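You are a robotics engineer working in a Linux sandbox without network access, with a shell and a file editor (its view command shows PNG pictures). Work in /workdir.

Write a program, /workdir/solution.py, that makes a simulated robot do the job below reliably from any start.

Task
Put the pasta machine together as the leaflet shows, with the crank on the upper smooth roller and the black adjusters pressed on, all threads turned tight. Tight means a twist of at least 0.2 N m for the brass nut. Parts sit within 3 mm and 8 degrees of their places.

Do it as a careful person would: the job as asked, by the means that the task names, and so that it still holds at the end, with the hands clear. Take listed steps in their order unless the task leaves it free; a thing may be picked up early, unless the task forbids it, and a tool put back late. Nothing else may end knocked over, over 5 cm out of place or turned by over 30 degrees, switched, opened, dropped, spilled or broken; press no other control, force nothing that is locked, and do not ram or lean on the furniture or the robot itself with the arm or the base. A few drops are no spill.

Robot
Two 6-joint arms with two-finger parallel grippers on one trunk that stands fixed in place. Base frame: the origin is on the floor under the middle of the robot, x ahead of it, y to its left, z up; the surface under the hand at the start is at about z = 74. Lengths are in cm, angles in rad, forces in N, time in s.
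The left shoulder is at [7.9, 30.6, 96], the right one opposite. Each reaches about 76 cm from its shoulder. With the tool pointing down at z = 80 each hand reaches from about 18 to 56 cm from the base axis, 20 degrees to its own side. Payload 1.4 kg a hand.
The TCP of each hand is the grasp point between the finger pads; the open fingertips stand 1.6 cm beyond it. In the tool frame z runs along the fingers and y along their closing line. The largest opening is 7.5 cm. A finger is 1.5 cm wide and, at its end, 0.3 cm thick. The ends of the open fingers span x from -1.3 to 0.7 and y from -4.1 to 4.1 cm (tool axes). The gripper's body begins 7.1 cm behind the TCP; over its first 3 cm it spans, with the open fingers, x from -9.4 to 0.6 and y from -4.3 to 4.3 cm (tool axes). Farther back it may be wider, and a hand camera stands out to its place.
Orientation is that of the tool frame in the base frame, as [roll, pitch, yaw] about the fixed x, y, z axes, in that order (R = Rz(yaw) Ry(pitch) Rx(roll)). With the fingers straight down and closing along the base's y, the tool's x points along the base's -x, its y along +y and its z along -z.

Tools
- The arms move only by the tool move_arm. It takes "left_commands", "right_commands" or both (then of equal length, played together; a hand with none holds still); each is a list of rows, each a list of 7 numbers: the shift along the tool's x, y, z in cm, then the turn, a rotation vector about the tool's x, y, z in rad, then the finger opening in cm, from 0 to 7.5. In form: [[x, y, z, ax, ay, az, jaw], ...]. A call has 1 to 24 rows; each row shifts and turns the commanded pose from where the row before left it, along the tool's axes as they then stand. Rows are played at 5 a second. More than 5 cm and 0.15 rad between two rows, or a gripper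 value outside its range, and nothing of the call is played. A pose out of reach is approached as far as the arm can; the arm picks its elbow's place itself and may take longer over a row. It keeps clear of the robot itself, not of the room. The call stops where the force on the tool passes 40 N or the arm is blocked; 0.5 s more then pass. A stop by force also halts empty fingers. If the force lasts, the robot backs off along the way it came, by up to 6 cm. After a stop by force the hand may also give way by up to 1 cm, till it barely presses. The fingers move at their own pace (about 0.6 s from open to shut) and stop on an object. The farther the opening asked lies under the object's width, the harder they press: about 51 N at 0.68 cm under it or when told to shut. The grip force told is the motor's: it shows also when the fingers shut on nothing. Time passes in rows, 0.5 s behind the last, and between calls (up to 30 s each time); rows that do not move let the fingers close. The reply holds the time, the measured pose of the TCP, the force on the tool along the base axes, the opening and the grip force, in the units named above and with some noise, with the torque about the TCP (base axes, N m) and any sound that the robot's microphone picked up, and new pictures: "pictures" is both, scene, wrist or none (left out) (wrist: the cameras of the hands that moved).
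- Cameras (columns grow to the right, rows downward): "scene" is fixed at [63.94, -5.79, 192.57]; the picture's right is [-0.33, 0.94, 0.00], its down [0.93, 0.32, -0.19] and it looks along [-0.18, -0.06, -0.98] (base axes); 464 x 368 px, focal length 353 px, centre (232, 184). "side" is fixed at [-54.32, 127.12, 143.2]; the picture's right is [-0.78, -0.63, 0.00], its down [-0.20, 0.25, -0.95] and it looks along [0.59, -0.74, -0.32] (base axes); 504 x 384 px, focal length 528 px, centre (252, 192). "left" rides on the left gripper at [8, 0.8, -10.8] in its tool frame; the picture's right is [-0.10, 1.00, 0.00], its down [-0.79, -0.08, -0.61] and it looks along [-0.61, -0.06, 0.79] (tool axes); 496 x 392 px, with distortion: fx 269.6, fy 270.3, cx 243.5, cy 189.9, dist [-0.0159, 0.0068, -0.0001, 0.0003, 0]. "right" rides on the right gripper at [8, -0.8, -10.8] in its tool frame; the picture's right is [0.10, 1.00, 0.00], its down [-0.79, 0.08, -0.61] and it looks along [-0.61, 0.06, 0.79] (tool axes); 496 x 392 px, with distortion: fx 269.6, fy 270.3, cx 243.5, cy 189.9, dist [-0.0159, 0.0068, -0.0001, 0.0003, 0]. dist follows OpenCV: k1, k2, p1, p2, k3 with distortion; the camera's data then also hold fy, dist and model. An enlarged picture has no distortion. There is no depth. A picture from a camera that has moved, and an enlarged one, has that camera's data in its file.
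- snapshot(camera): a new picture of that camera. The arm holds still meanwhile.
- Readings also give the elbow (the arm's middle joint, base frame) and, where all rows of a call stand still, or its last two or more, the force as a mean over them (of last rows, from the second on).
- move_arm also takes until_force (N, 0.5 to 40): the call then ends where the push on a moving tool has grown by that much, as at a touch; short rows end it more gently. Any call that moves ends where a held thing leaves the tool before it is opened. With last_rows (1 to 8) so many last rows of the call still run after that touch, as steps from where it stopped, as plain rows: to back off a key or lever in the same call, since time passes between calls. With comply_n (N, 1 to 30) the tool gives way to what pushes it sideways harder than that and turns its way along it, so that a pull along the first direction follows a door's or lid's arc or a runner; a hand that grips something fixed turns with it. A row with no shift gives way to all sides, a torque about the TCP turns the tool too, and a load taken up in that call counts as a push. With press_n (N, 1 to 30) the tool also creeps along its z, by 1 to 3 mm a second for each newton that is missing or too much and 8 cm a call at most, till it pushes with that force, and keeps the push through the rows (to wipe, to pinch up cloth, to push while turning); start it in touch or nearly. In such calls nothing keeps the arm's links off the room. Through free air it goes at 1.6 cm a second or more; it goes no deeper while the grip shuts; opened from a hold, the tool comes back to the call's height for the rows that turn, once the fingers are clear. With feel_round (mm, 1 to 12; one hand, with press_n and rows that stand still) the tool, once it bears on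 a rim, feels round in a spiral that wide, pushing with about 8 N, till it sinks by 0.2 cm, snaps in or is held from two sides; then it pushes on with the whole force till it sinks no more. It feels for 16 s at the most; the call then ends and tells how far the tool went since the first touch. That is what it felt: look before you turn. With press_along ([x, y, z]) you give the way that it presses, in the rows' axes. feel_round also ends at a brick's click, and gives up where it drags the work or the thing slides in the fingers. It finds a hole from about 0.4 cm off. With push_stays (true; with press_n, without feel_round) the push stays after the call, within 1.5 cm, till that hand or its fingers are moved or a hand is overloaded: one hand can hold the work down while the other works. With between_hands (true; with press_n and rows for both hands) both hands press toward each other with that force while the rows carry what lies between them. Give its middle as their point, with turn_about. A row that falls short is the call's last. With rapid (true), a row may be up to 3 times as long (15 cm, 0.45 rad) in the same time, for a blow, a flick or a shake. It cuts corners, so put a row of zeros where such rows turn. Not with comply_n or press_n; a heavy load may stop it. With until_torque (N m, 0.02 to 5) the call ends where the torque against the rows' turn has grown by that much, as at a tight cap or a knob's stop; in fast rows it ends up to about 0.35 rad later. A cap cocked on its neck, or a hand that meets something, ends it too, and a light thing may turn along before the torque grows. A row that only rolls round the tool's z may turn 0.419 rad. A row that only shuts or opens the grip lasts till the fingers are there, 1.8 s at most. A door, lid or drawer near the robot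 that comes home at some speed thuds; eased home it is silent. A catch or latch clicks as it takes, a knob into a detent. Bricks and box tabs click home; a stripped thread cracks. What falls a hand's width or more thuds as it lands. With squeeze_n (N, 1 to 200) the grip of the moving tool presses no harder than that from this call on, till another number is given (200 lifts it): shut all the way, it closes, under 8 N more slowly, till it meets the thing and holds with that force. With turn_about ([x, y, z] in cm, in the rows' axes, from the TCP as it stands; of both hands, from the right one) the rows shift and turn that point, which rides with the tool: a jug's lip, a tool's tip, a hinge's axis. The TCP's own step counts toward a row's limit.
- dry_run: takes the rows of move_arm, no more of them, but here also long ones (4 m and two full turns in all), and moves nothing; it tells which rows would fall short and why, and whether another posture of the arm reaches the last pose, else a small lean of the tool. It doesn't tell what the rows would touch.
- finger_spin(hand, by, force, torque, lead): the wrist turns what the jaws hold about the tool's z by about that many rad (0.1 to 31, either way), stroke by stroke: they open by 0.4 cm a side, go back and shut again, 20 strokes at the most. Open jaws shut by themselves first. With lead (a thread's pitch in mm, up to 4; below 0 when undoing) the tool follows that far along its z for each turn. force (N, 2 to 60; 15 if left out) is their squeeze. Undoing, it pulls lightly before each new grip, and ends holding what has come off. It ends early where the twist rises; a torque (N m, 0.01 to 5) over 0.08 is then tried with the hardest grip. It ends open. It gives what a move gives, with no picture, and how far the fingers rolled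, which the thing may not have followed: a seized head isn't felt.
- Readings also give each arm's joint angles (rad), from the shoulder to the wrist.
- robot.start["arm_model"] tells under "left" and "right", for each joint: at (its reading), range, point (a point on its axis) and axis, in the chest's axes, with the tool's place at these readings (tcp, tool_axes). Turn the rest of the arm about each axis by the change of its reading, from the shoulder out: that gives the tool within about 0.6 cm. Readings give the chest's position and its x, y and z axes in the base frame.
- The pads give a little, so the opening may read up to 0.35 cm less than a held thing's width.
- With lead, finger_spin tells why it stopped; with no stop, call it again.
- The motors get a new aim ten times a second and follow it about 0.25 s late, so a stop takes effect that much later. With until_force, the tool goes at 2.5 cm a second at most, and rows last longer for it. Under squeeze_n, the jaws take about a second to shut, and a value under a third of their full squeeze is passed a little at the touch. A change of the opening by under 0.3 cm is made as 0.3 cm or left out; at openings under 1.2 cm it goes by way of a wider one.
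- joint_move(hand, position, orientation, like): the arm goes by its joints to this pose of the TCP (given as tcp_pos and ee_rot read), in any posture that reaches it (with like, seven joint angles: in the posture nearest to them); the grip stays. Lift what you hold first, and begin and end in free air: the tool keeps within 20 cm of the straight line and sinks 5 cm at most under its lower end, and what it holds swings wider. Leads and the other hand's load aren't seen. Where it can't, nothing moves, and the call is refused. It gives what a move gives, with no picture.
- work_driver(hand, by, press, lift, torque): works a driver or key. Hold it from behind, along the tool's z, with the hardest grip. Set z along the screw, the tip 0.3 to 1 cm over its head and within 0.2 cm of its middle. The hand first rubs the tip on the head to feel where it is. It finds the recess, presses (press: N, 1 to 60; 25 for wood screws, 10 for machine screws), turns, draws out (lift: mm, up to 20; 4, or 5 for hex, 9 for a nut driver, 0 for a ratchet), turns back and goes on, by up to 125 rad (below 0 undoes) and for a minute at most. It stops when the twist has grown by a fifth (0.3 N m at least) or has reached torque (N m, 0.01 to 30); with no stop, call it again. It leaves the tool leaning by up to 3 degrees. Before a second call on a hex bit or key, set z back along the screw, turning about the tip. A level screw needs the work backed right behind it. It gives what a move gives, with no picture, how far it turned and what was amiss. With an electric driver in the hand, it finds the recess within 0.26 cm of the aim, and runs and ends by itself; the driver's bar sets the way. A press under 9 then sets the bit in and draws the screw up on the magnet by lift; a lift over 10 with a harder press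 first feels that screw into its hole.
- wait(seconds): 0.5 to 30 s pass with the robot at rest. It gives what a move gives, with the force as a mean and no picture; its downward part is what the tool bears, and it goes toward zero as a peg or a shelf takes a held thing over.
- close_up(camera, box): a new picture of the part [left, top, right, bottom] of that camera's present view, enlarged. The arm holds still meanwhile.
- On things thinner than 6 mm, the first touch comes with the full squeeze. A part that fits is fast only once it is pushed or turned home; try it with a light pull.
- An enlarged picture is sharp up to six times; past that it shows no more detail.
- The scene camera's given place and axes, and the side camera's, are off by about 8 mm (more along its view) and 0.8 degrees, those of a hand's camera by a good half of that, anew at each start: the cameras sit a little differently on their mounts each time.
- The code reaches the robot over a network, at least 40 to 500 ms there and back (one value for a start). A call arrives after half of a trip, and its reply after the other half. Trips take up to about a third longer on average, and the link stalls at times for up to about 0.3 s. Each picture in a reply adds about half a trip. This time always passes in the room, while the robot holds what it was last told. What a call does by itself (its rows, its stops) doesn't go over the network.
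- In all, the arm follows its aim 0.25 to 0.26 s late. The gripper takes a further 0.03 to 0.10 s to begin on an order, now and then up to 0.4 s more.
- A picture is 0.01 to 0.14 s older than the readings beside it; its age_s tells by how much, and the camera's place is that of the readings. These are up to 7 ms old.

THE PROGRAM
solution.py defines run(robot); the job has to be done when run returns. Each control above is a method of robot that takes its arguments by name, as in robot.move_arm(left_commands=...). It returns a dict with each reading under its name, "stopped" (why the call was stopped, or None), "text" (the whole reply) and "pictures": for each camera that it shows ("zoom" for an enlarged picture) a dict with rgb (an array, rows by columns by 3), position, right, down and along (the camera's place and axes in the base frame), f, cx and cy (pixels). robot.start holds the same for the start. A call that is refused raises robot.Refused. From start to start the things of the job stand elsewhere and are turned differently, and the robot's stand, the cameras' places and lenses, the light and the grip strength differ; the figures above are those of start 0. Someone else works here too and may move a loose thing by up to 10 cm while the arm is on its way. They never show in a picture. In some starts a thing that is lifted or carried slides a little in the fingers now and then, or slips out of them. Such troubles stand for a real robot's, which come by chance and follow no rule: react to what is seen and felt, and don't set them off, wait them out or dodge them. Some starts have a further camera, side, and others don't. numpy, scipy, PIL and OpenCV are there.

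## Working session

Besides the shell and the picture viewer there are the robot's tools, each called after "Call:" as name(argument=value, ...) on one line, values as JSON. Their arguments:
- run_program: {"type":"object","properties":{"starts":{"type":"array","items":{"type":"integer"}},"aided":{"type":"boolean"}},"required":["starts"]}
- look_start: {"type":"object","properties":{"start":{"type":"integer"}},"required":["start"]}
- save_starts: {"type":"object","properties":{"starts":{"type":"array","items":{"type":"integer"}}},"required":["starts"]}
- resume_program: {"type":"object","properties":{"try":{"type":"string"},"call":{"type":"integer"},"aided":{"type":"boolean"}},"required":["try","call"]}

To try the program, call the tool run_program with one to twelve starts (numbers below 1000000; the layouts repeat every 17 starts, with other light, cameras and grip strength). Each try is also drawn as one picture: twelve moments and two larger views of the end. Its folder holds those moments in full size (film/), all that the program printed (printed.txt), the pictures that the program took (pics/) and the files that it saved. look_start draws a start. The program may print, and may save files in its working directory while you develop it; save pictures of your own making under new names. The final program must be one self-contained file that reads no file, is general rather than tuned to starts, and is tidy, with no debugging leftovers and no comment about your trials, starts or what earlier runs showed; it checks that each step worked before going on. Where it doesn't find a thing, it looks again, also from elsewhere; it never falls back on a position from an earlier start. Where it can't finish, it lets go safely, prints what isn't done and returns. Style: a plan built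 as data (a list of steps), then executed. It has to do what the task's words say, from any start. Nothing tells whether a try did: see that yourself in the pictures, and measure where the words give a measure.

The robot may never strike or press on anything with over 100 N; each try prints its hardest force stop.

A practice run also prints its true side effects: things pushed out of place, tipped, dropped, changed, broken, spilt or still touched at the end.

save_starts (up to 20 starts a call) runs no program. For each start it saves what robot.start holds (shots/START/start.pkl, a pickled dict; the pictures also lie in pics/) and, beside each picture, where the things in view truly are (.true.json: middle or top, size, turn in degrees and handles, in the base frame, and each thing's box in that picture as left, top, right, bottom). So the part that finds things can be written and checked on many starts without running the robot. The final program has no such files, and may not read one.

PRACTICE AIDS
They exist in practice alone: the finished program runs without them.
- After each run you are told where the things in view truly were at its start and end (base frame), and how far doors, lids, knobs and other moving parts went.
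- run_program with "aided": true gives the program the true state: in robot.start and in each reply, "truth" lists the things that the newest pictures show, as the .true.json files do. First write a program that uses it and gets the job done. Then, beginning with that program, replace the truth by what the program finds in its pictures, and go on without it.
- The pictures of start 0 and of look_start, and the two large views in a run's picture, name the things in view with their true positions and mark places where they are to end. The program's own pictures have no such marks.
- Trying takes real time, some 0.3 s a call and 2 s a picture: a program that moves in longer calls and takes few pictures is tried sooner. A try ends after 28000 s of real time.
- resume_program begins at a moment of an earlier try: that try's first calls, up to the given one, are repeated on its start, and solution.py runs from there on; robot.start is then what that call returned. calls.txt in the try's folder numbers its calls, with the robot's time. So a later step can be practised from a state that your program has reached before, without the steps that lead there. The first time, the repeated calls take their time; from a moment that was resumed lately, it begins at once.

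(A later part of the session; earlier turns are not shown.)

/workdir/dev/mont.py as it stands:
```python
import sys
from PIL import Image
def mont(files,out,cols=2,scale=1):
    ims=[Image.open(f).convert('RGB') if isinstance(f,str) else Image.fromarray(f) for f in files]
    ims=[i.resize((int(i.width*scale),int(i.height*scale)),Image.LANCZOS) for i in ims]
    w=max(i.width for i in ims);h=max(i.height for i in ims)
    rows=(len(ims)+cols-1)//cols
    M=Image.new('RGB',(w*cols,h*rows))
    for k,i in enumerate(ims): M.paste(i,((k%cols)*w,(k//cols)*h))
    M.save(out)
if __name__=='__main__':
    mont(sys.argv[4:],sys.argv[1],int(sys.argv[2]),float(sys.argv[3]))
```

```bash
cd /workdir; d=runs/035_start20/ov; python3 dev/mont.py /tmp/a.png 3 1.0 $d/0010_machine.jpg $d/0017_held.jpg $d/0022_measure.jpg $d/0025_machine.jpg $d/0038_machine.jpg $d/0039_measure.jpg; ls dev/data /workdir/*.png /tmp/*leaf* 2>/dev/null; ls runs/00[1-4]*/pics | head -40
```

```text
dev/data:
cam17.pkl
cam18.pkl
cam19.pkl
cam20.pkl
cam21.pkl
cam22.pkl
cam23.pkl
cam24.pkl
cam25.pkl
cam26.pkl
cam27.pkl
cam28.pkl
cam29.pkl
cam30.pkl
cam31.pkl
cam32.pkl
cam33.pkl
found.pkl
survey17.pkl
survey18.pkl
survey19.pkl
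survey20.pkl
survey21.pkl
survey22.pkl
survey23.pkl
survey24.pkl
survey25.pkl
survey26.pkl
survey27.pkl
survey28.pkl
survey29.pkl
survey30.pkl
survey31.pkl
survey32.pkl
survey33.pkl
runs/002_start0/pics:
000_left.json
000_left.png
000_right.json
000_right.png
000_scene.json
000_scene.png
000_side.json
000_side.png
001_zoom.json
001_zoom.png
002_zoom.json
002_zoom.png
003_zoom.json
003_zoom.png
004_zoom.json
004_zoom.png
005_zoom.json
005_zoom.png
006_zoom.json
006_zoom.png
007_zoom.json
007_zoom.png
008_zoom.json
008_zoom.png

runs/003_start1/pics:
000_left.json
000_left.png
000_right.json
000_right.png
000_scene.json
000_scene.png
000_side.json
000_side.png
001_zoom.json
001_zoom.png
002_zoom.json
002_zoom.png
003_zoom.json
```

View /tmp/a.png

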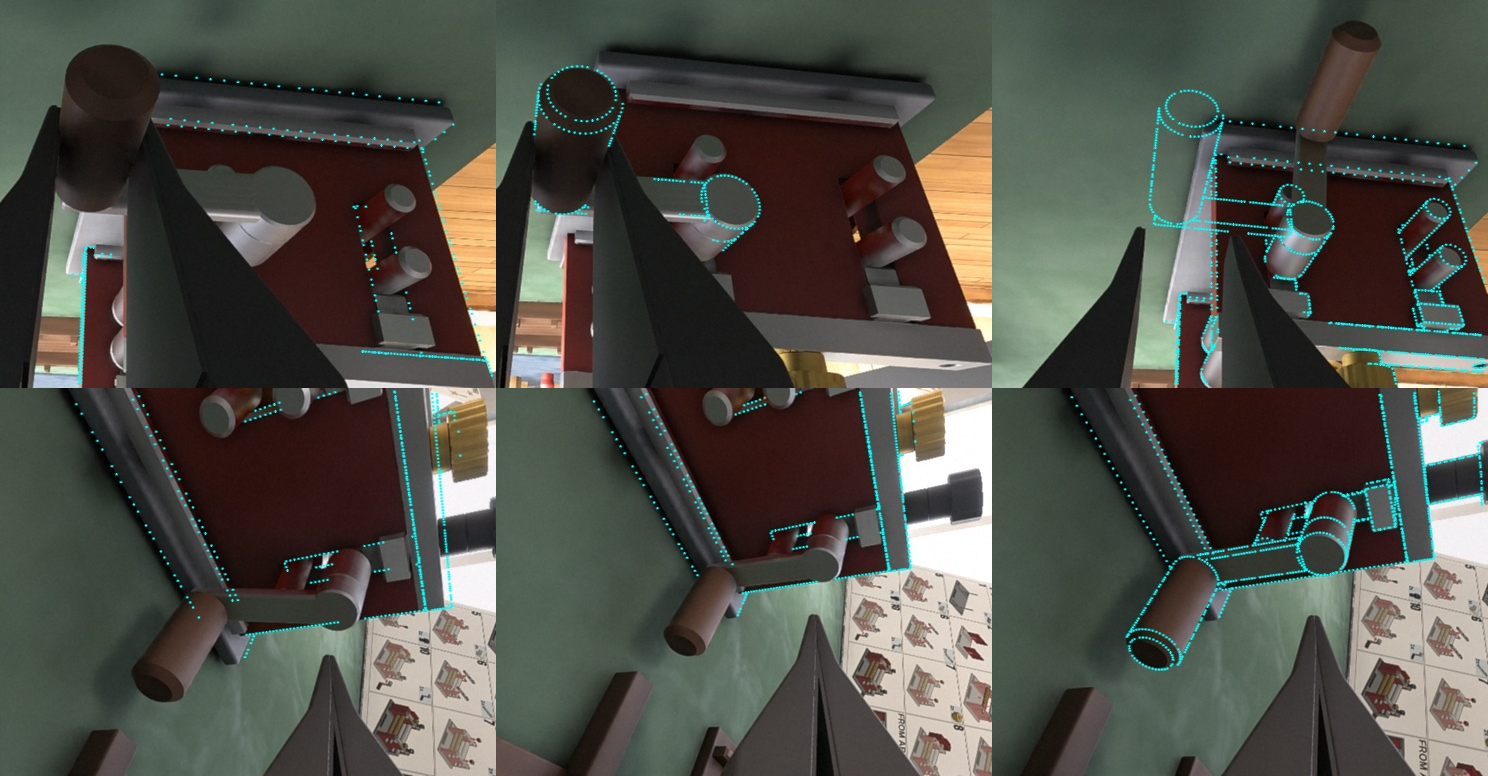

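```bash
cd /workdir; ls; wc -l src/*; ls dev; ls runs | tail -8; free -m
```

```text
dev
pics
runs
shots
solution.py
src
start0
    85 src/a_geom.py
    86 src/b_kin.py
   177 src/c_shape.py
   114 src/d_parts.py
   293 src/e_view.py
   167 src/f_find.py
    80 src/g_kinds.py
   104 src/h_calib.py
   249 src/i_arm.py
   269 src/j_world.py
   173 src/k_motion.py
   156 src/l_plan.py
    96 src/m_handle.py
   198 src/m_seat.py
    97 src/m_thread.py
    55 src/m_tpress.py
   130 src/n_job.py
  2529 total
build.py
data
lib.py
log.sh
mont.py
rig.py
t_plan.py
t_show.py
t_survey.py
trace.py
028_start20
029_start20
030_start20
031_start20
032_start20
033_start20
034_start20
035_start20
               total        used        free      shared  buff/cache   available
Mem:            3984         285        3761          13         123        3699
Swap:              0           0           0
```

```bash
cd /workdir; cat src/m_seat.py src/m_thread.py src/m_tpress.py
```

```text
# ---------------------------------------------------------------- seating a part in the machine

class Seat:
    """Where a part belongs in the machine's frame, and the straight way in.

    gates are the heights over the seat at which the part can catch, rest is the height to which it sinks by itself,
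    and shy is an offset that keeps it off its neighbours till the last gate."""

    def __init__(self, name, kind, T, gates, out=EZ, rest=0.0, shy=(0, 0, 0), most_lean=math.pi):
        self.name, self.kind, self.T, self.gates, self.out = name, kind, T, gates, out
        self.rest, self.shy, self.most_lean = rest, np.array(shy, float), most_lean

    def station(self, world, thing, **options):
        way = world.machine[:3, :3] @ self.out * (self.gates[0] + HOVER)
        return Station(world, thing, world.machine @ self.T, way, True, self.most_lean, **options)


HOVER = 1.2
PROBES = [0.065 * math.sqrt(max(0, k - 2)) * np.array([math.cos(2.4 * k), math.sin(2.4 * k)]) for k in range(30)]


def fetch(world, seat):
    """Gets a part for this seat into a hand that can seat it, regripping on the table if need be."""
    for _ in range(8):
        options = []
        for thing in world.loose(seat.kind):
            chain = plan_move(world, thing, [seat.station(world, thing)])
            if chain:
                options.append((len(chain), len(options), thing, chain))
                if len(chain) == 1:
                    break
        if not options:
            raise Trouble(f"no hand can get at a {seat.kind.name}")
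        _, _, thing, chain = min(options)
        start, column, station = chain[0]
        arm, T, grip = start.choice(column)
        if pick(world, use(world, arm), thing, T, grip):
            if station.final:
                return arm, station.choice(column)[1]
            put_down(world, arm, station.choice(column)[1])
    raise Trouble(f"no grip works for the {seat.kind.name}")


class Seating:
    """A held part on its way into a seat."""

    def __init__(self, world, arm, seat, T):
        self.world, self.arm, self.seat = world, arm, seat
        self.T = seat.kind.twin_nearest(seat.T, inv(world.machine) @ T)
        self.across = np.array([axis for axis in np.eye(3) if not axis @ seat.out])
        self.target, self.bias = np.zeros(3), np.zeros(3)

    def tool(self, height, aside=(0, 0, 0), twist=0.0):
        """The tool's pose with the part at this height over its seat."""
        T = nudge(self.T, np.concatenate([height * self.seat.out + aside, twist * self.seat.out]))
        return self.world.machine @ T @ inv(self.arm.grasp)

    @property
    def place(self):
        """The offset of the part's tip from its seat, in the machine's axes."""
        return (inv(self.world.machine) @ self.arm.tool @ self.arm.grasp)[:3, 3] - self.T[:3, 3]

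    @property
    def height(self):
        return self.place @ self.seat.out

    @property
    def aside(self):
        return self.place - self.height * self.seat.out

    @property
    def tilt(self):
        return rotvec(inv(self.world.machine) @ self.arm.tool @ self.arm.grasp @ inv(self.T))

    def picture(self):
        """A picture of the part and its seat, already used to place the machine."""
        world, arm = self.world, self.arm
        around = apply(world.machine, self.T[:3, 3] + np.array([(x, y, z) for x in (-4, 4) for y in (-6, 6) for z in (-3, 2)]))
        view = world.close_up(arm, np.vstack([apply(arm.tool @ arm.grasp, arm.held.shape.corners), around]), 1.0)
        world.sight_machine(arm, view)
        return view

    def fit_part(self, view, offset, along, sideways):
        """Fits the part near this offset from its seat, with given doubts along its way in and across it."""
        world, arm = self.world, self.arm
        T = arm.tool @ arm.grasp
        T = pose(apply(world.machine, self.T[:3, 3] + offset), T[:3, :3])
        cov = spread(np.where(self.seat.out, along, sideways), 1.5, world.machine)
        return world.sight_held(arm, view, [T], cov, T[:3, 3])

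    def look_in_touch(self, gate):
        """A part that rests on a gate is at a known height, which leaves no doubt about its distance from the camera."""
        view = self.picture()
        ray = unit(self.place + self.T[:3, 3] - apply(inv(self.world.machine), view.T[:3, 3]))
        slope = ray @ self.seat.out
        offset = self.place + ray * (gate - self.height) * slope / (slope ** 2 + 0.03)
        body = self.fit_part(view, offset, 0.05 + 0.01 * self.seat.kind.shape.radius, 0.2)
        if body.support > 0.45:
            self.arm.hold = inv(view.T) @ body.T
        trace("  in touch", self.place, self.tilt / DEG)

    def move(self, heights, aside, twist=0.0, step=0.6, **options):
        path, start = [], self.arm.tool
        for height in np.atleast_1d(heights):
            path += self.arm.line(self.tool(height, aside, twist), step, start)
            start = self.tool(height, aside, twist)
        done = self.arm.follow(path, **{"free": False, **options})
        check_hold(self.arm, 0.25)
        trace("  move", np.array(heights), aside, "%.1f" % (twist / DEG), "->", self.place, self.tilt / DEG, self.arm.reply[self.arm.hand + "_wrist_force"])
        return done

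    def approach(self):
        travel(self.world, self.arm, self.tool(self.seat.gates[0] + HOVER, self.seat.shy), rest=2)
        check_hold(self.arm, 0.25)
        look_at_held(self.world, self.arm, freedom=0.5, view=self.picture())

    def is_past(self, gate):
        floor = max(g for g in (*self.seat.gates, self.seat.rest) if g < gate)
        return self.height < gate - min(0.55 * (gate - floor), 0.7)

    def tap(self, gate, count):
        """Sets the part down lightly on a gate, each time at another place round the believed one."""
        first = gate == self.seat.gates[0]
        on_rod = not first and self.seat.kind in (FRAME, BAR)
        aside, twist = (np.zeros(3), PROBES[count][0] / 6) if on_rod else (PROBES[count] @ self.across, 0.0)
        if count and first:
            self.bias = np.clip(self.bias + 0.5 * (self.aside - self.target), -0.3, 0.3)
        self.target, aside = aside, aside - self.bias * first
        if count:
            self.move(gate + (1.0 if first else 0.75), aside, twist, free=first)
        self.sink_to(gate + 0.7, self.seat.shy)
        self.move([gate + 0.3, gate - 1.2][int(self.height < gate + 0.3):], aside, twist, 0.45)

    def sink_to(self, height, aside):
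        while self.height > height + 0.6:
            before = self.height
            self.move(max(height, before - 3.5), aside, step=0.9)
            if self.height > before - 0.2:
                self.move(before - 2.5, self.aside / 2, step=0.5)
                if self.height > before - 0.3:
                    raise Trouble(f"{self.seat.name} jams")

    def insert(self):
        taps = dict.fromkeys(self.seat.gates, 0)
        while not self.is_past(self.seat.gates[-1]):
            gate = next(gate for gate in taps if not self.is_past(gate))
            if taps[gate] == len(PROBES):
                raise Trouble(f"{self.seat.name} does not go in")
            self.tap(gate, taps[gate])
            if not self.is_past(gate) and (taps[gate] < 3 or taps[gate] % 3 == 0):
                self.look_in_touch(gate if abs(self.height - gate) < 0.45 else self.height)
            taps[gate] += 1
        self.sink_to(self.seat.rest + 0.3, self.aside / 2)
        self.arm.load = 0.0
        self.move(self.seat.rest - 1.2, self.aside / 2, step=0.45)

    def release(self):
        thing = self.arm.held
        thing.seat = self.T
        let_go(self.world, self.arm, self.arm.width + RELEASE + 0.1)
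        return thing


def measure(world, arm, thing, out=EZ, height=0.0):
    """How far a hand's camera shows a part out of its seat, and how well the picture bears that out."""
    T = world.machine @ moved(thing.seat, height * out)
    view = world.close_up(arm, apply(T, thing.shape.corners), 4.0)
    rows = world.calibration.hand_rows(arm.hand, arm.kin, arm.q, arm.torque, view.T)
    camera = Unknown(view.T, world.calibration.expect(rows) + spread(0.1, 0.2))
    others = [Body(shape, P) for shape, P in world.built([thing])] + world.riders(arm, camera)
    fit([(view, camera)], others + [Body(thing.shape, T, matched=False)], (16, 12, 8, 5, 3, 2))
    cov = spread(np.where(out, 0.3, 0.04), 1.0, world.machine)
    body = locate(view, thing.shape, T, cov, T[:3, 3], [(b.shape, b.T) for b in others])
    offset = (inv(world.machine) @ body.T - thing.seat)[:3, 3]
    trace("measure", thing.kind.name, "support %.2f seen %d" % (body.support, body.seen), offset, world.machine[:3, :3].T @ body.where.offset[3:] / DEG)
    snap("measure", view, others + [body])
    return offset @ out, body.support


def install(world, seat):
    arm, T = fetch(world, seat)
    seating = Seating(world, arm, seat, T)
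    seating.approach()
    seating.insert()
    measure(world, arm, seating.release(), seat.out, seat.rest)


ENDS = (("guard", -ROD), ("crank", ROD))
SEATS = ([Seat(f"the side frame at the {end} end", FRAME, shift(x, 0, 1.2), (12.0, 0.62)) for end, x in ENDS]
         + [Seat(f"the {tier} {kind.name}", kind, shift(0, y, z), (11.8 - z,))
            for tier, z in (("lower", 5.5), ("upper", 8.1)) for kind, y in ((SMOOTH, 3.5), (RIBBED, -3.5))]
         + [Seat(f"the {side} slide block at the {end} end", BLOCK, shift(x, y, 8.7), (2.1, 1.1))
            for side, y in (("rear", 3.5), ("front", -3.5)) for end, x in ENDS]
         + [Seat(f"the top bar at the {end} end", BAR, shift(x, 0, 10.8), (2.4, 0.6)) for end, x in ENDS]
         + [Seat(f"the brass nut at the {end} end", NUT, shift(x, 0, 11.95), (1.25,), rest=0.67, most_lean=2 * DEG) for end, x in ENDS]
         + [Seat("the gear guard", GUARD, shift(-11.3, 0, 1.2), (10.8, 0.62), shy=(-0.3, 0, 0))]
         + [Seat(f"the adjuster at the {end} end", ADJUSTER, shift(x, 3.5, 12.0), (1.0,), most_lean=2 * DEG) for end, x in ENDS]
         + [Seat("the crank", CRANK, shift(9.1, 3.5, 8.1) @ turn(EX, QUARTER), (2.1,), out=EX)])
# ---------------------------------------------------------------- turning the nuts

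PITCH, STROKE = 0.125, 3.3
NUT_GRIP = next(g for g in NUT.grips if g.T[2, 2] < -0.999)


class Screwing:
    """A hand over a nut that sits on its thread; angles count clockwise from above."""

    OPEN, LIGHT, TIGHT = 3.7, 2.1, 0.3

    def __init__(self, world, arm, nut, height):
        self.world, self.arm, self.nut, self.height = world, arm, nut, height
        angles, span = np.arange(0, 4 * math.pi, 0.05), round(STROKE / 0.05) + 1
        margins = arm.kin.margin(np.array([self.tool(angle) for angle in angles]))
        least = [margins[k:k + span].min() for k in range(len(angles) // 2)]
        self.first, self.margin = angles[np.argmax(least)], max(least)
        self.last = self.first + STROKE

    def tool(self, angle):
        return self.world.machine @ self.nut.seat @ shift(z=self.height) @ turn(EZ, -angle) @ NUT_GRIP.T

    @property
    def angle(self):
        middle = self.first + STROKE / 2
        return middle + wrap(-heading(inv(self.world.machine @ self.nut.seat) @ self.arm.tool @ inv(NUT_GRIP.T)) - middle)

    @property
    def twist(self):
        return self.arm.reply[self.arm.hand + "_moment"][2]

    def swing(self, start, end, **options):
        count = max(2, math.ceil(abs(end - start) / 0.144))
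        tools = np.array([self.tool(angle) for angle in np.linspace(start, end, count + 1)[1:]])
        if not self.arm.follow(list(self.arm.kin.solve(tools)[0]), **options):
            raise Trouble("the hand was stopped at a nut")

    def drive(self, start, end):
        self.height = max(0.0, self.height - PITCH * (end - start) / (2 * math.pi))
        self.swing(start, end, free=False, force=(0, 0, -1.5))
        trace("  drive %.2f h %.2f" % (end, self.height), self.twist, "%.3f" % (self.arm.aim - self.arm.read)[5], self.arm.reply[self.arm.hand + "_wrist_force"], self.arm.reply[self.arm.hand + "_finger_force"], self.arm.width,
              self.world.machine[:3, :3].T @ self.arm.miss(self.tool(end)))

    def regrip(self, angle, opening, look=True):
        """Opens the fingers, turns them back, measures the nut's height and closes them again."""
        arm = self.arm
        arm.grip(self.OPEN)
        self.swing(self.angle, angle)
        if look:
            self.world.sight_machine(arm, self.world.close_up(arm, apply(self.world.machine @ self.nut.seat, (0, 0, -2)), 8.0))
            height, support = measure(self.world, arm, self.nut, EZ, self.height)
            self.height = max(0.0, height) if support > 0.45 else self.height
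        arm.reach(self.tool(angle), 0.15, tries=2) if np.linalg.norm(arm.miss(self.tool(angle))) > 0.15 else None
        arm.grip(opening)
        if not 1.6 < arm.width < 2.9:
            raise Trouble("the fingers do not find the nut")

    def run_down(self):
        """Turns the nut with a light grip till it meets the bar; gives the twist that the free nut takes."""
        for count in range(24):
            self.regrip(self.first, self.LIGHT, count % 3 == 0 or self.height < 0.25)
            angles = np.linspace(self.first, self.last, 2 if self.height > 0.17 else 8)
            for start, end in zip(angles, angles[1:]):
                self.drive(start, end)
                if self.height < 0.1 and self.twist > np.median(self.free) + 0.11:
                    return
                self.free.append(self.twist)
        raise Trouble("a nut does not run down its thread")

    def tighten(self):
        self.free = []
        self.run_down()
        angle, free = self.first + 1.0, np.median(self.free)
        self.arm.relax()
        self.regrip(angle, 0.0)
        for _ in range(6):
            self.drive(angle, angle + 0.12)
            angle += 0.12
            if self.twist > free + self.TIGHT:
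                break
        trace("tight", self.twist, free)
        let_go(self.world, self.arm, self.OPEN)


def install_nut(world, seat):
    arm, T = fetch(world, seat)
    seating = Seating(world, arm, seat, T)
    seating.approach()
    seating.insert()
    nut = arm.held
    nut.seat = seating.T
    arm.relax()
    arm.held = None
    Screwing(world, arm, nut, seat.rest).tighten()
    world.calibration.loosen(0.3, 1.5)
    look_at_machine(world, arm)
    measure(world, arm, nut)
# ---------------------------------------------------------------- pressing push fits home

TIP = np.array([0, 0, 1.6])


def press(arm, tool, way, point, forces):
    """Pushes harder step by step at a pose in touch; tells whether something snapped home."""
    arm.heard = ""
    for force in forces:
        done = arm.glide(tool, free=False, force=force * way, point=point, rest=2)
        trace("  press", force, arm.reply[arm.hand + "_wrist_force"], arm.miss(tool, point), (arm.aim - arm.read) * 1e3)
        if not done or "snap" in arm.heard or "click" in arm.heard:
            break
    return "snap" in arm.heard or "click" in arm.heard


def pushing_pose(world, arms, point, way):
    """The arm and the tool pose with which shut fingertips push on a point with least give in the joints."""
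    square = Rotation.align_vectors([way], [EZ])[0].as_matrix()
    leans = [np.eye(3)] + [rot(rot(EZ * a * DEG) @ EX * lean * DEG) for lean in (14, 28, 42) for a in range(0, 360, 30)]
    tools = np.array([pose(point, square @ lean @ rot(EZ * a * DEG)) @ shift(*-TIP) for lean in leans for a in range(0, 360, 20)])
    solids, options = world.obstacles(), []
    for arm in arms:
        q, margin, _ = arm.kin.solve(tools)
        margin = np.minimum(margin, arm.kin.margin(tools - pose(STAND_OFF * way) + np.eye(4)))
        chosen = np.flatnonzero(margin > 0.08)
        if len(chosen):
            room = np.minimum(*(clearance(world, arm, tools[chosen] - pose(back * way) + np.eye(4), 0.0, solids) for back in (1.2, STAND_OFF)))
            for k in chosen[room > 0.7]:
                give = arm.torque_for(q[k], 20 * way, TIP) / STIFFNESS
                pressed = q[k] + 1.5 * give
                free = min(margin[k], (pressed - arm.kin.limits[:, 0]).min(), (arm.kin.limits[:, 1] - pressed).min(), pressed[2] - 0.5)
                if free > 0.03:
                    options.append((30 * np.linalg.norm(give) + 0.35 / free + 3 * (1 - tools[k, :3, 2] @ way), k, arm.hand, give))
    if not options:
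        raise Trouble("no hand can get behind the part to push it")
    _, k, hand, give = min(options)
    trace("push pose", hand, tools[k][:3, :3].round(2).tolist(), "give", give, "q", world.arms[hand].kin.solve(tools[k])[0][0])
    return world.arms[hand], tools[k]


def touch(world, arms, point, way):
    """Sets shut fingertips on a point of the machine, from a direction; both are given in the machine's frame."""
    arm, tool = pushing_pose(world, arms, apply(world.machine, point), world.machine[:3, :3] @ way)
    own = inv(world.machine) @ tool
    travel(world, arm, world.machine @ moved(own, -STAND_OFF * way), 0.0, rest=2)
    look_at_machine(world, arm)
    arm.reach(world.machine @ moved(own, -0.8 * way), 0.15, TIP)
    arm.glide(world.machine @ moved(own, 0.2 * way), 0.4, free=False)
    return arm, world.machine @ moved(own, 0.2 * way)


def draw_off(arm, way):
    arm.relax()
    arm.glide(moved(arm.tool, -STAND_OFF * way), 1.2, free=False)
```

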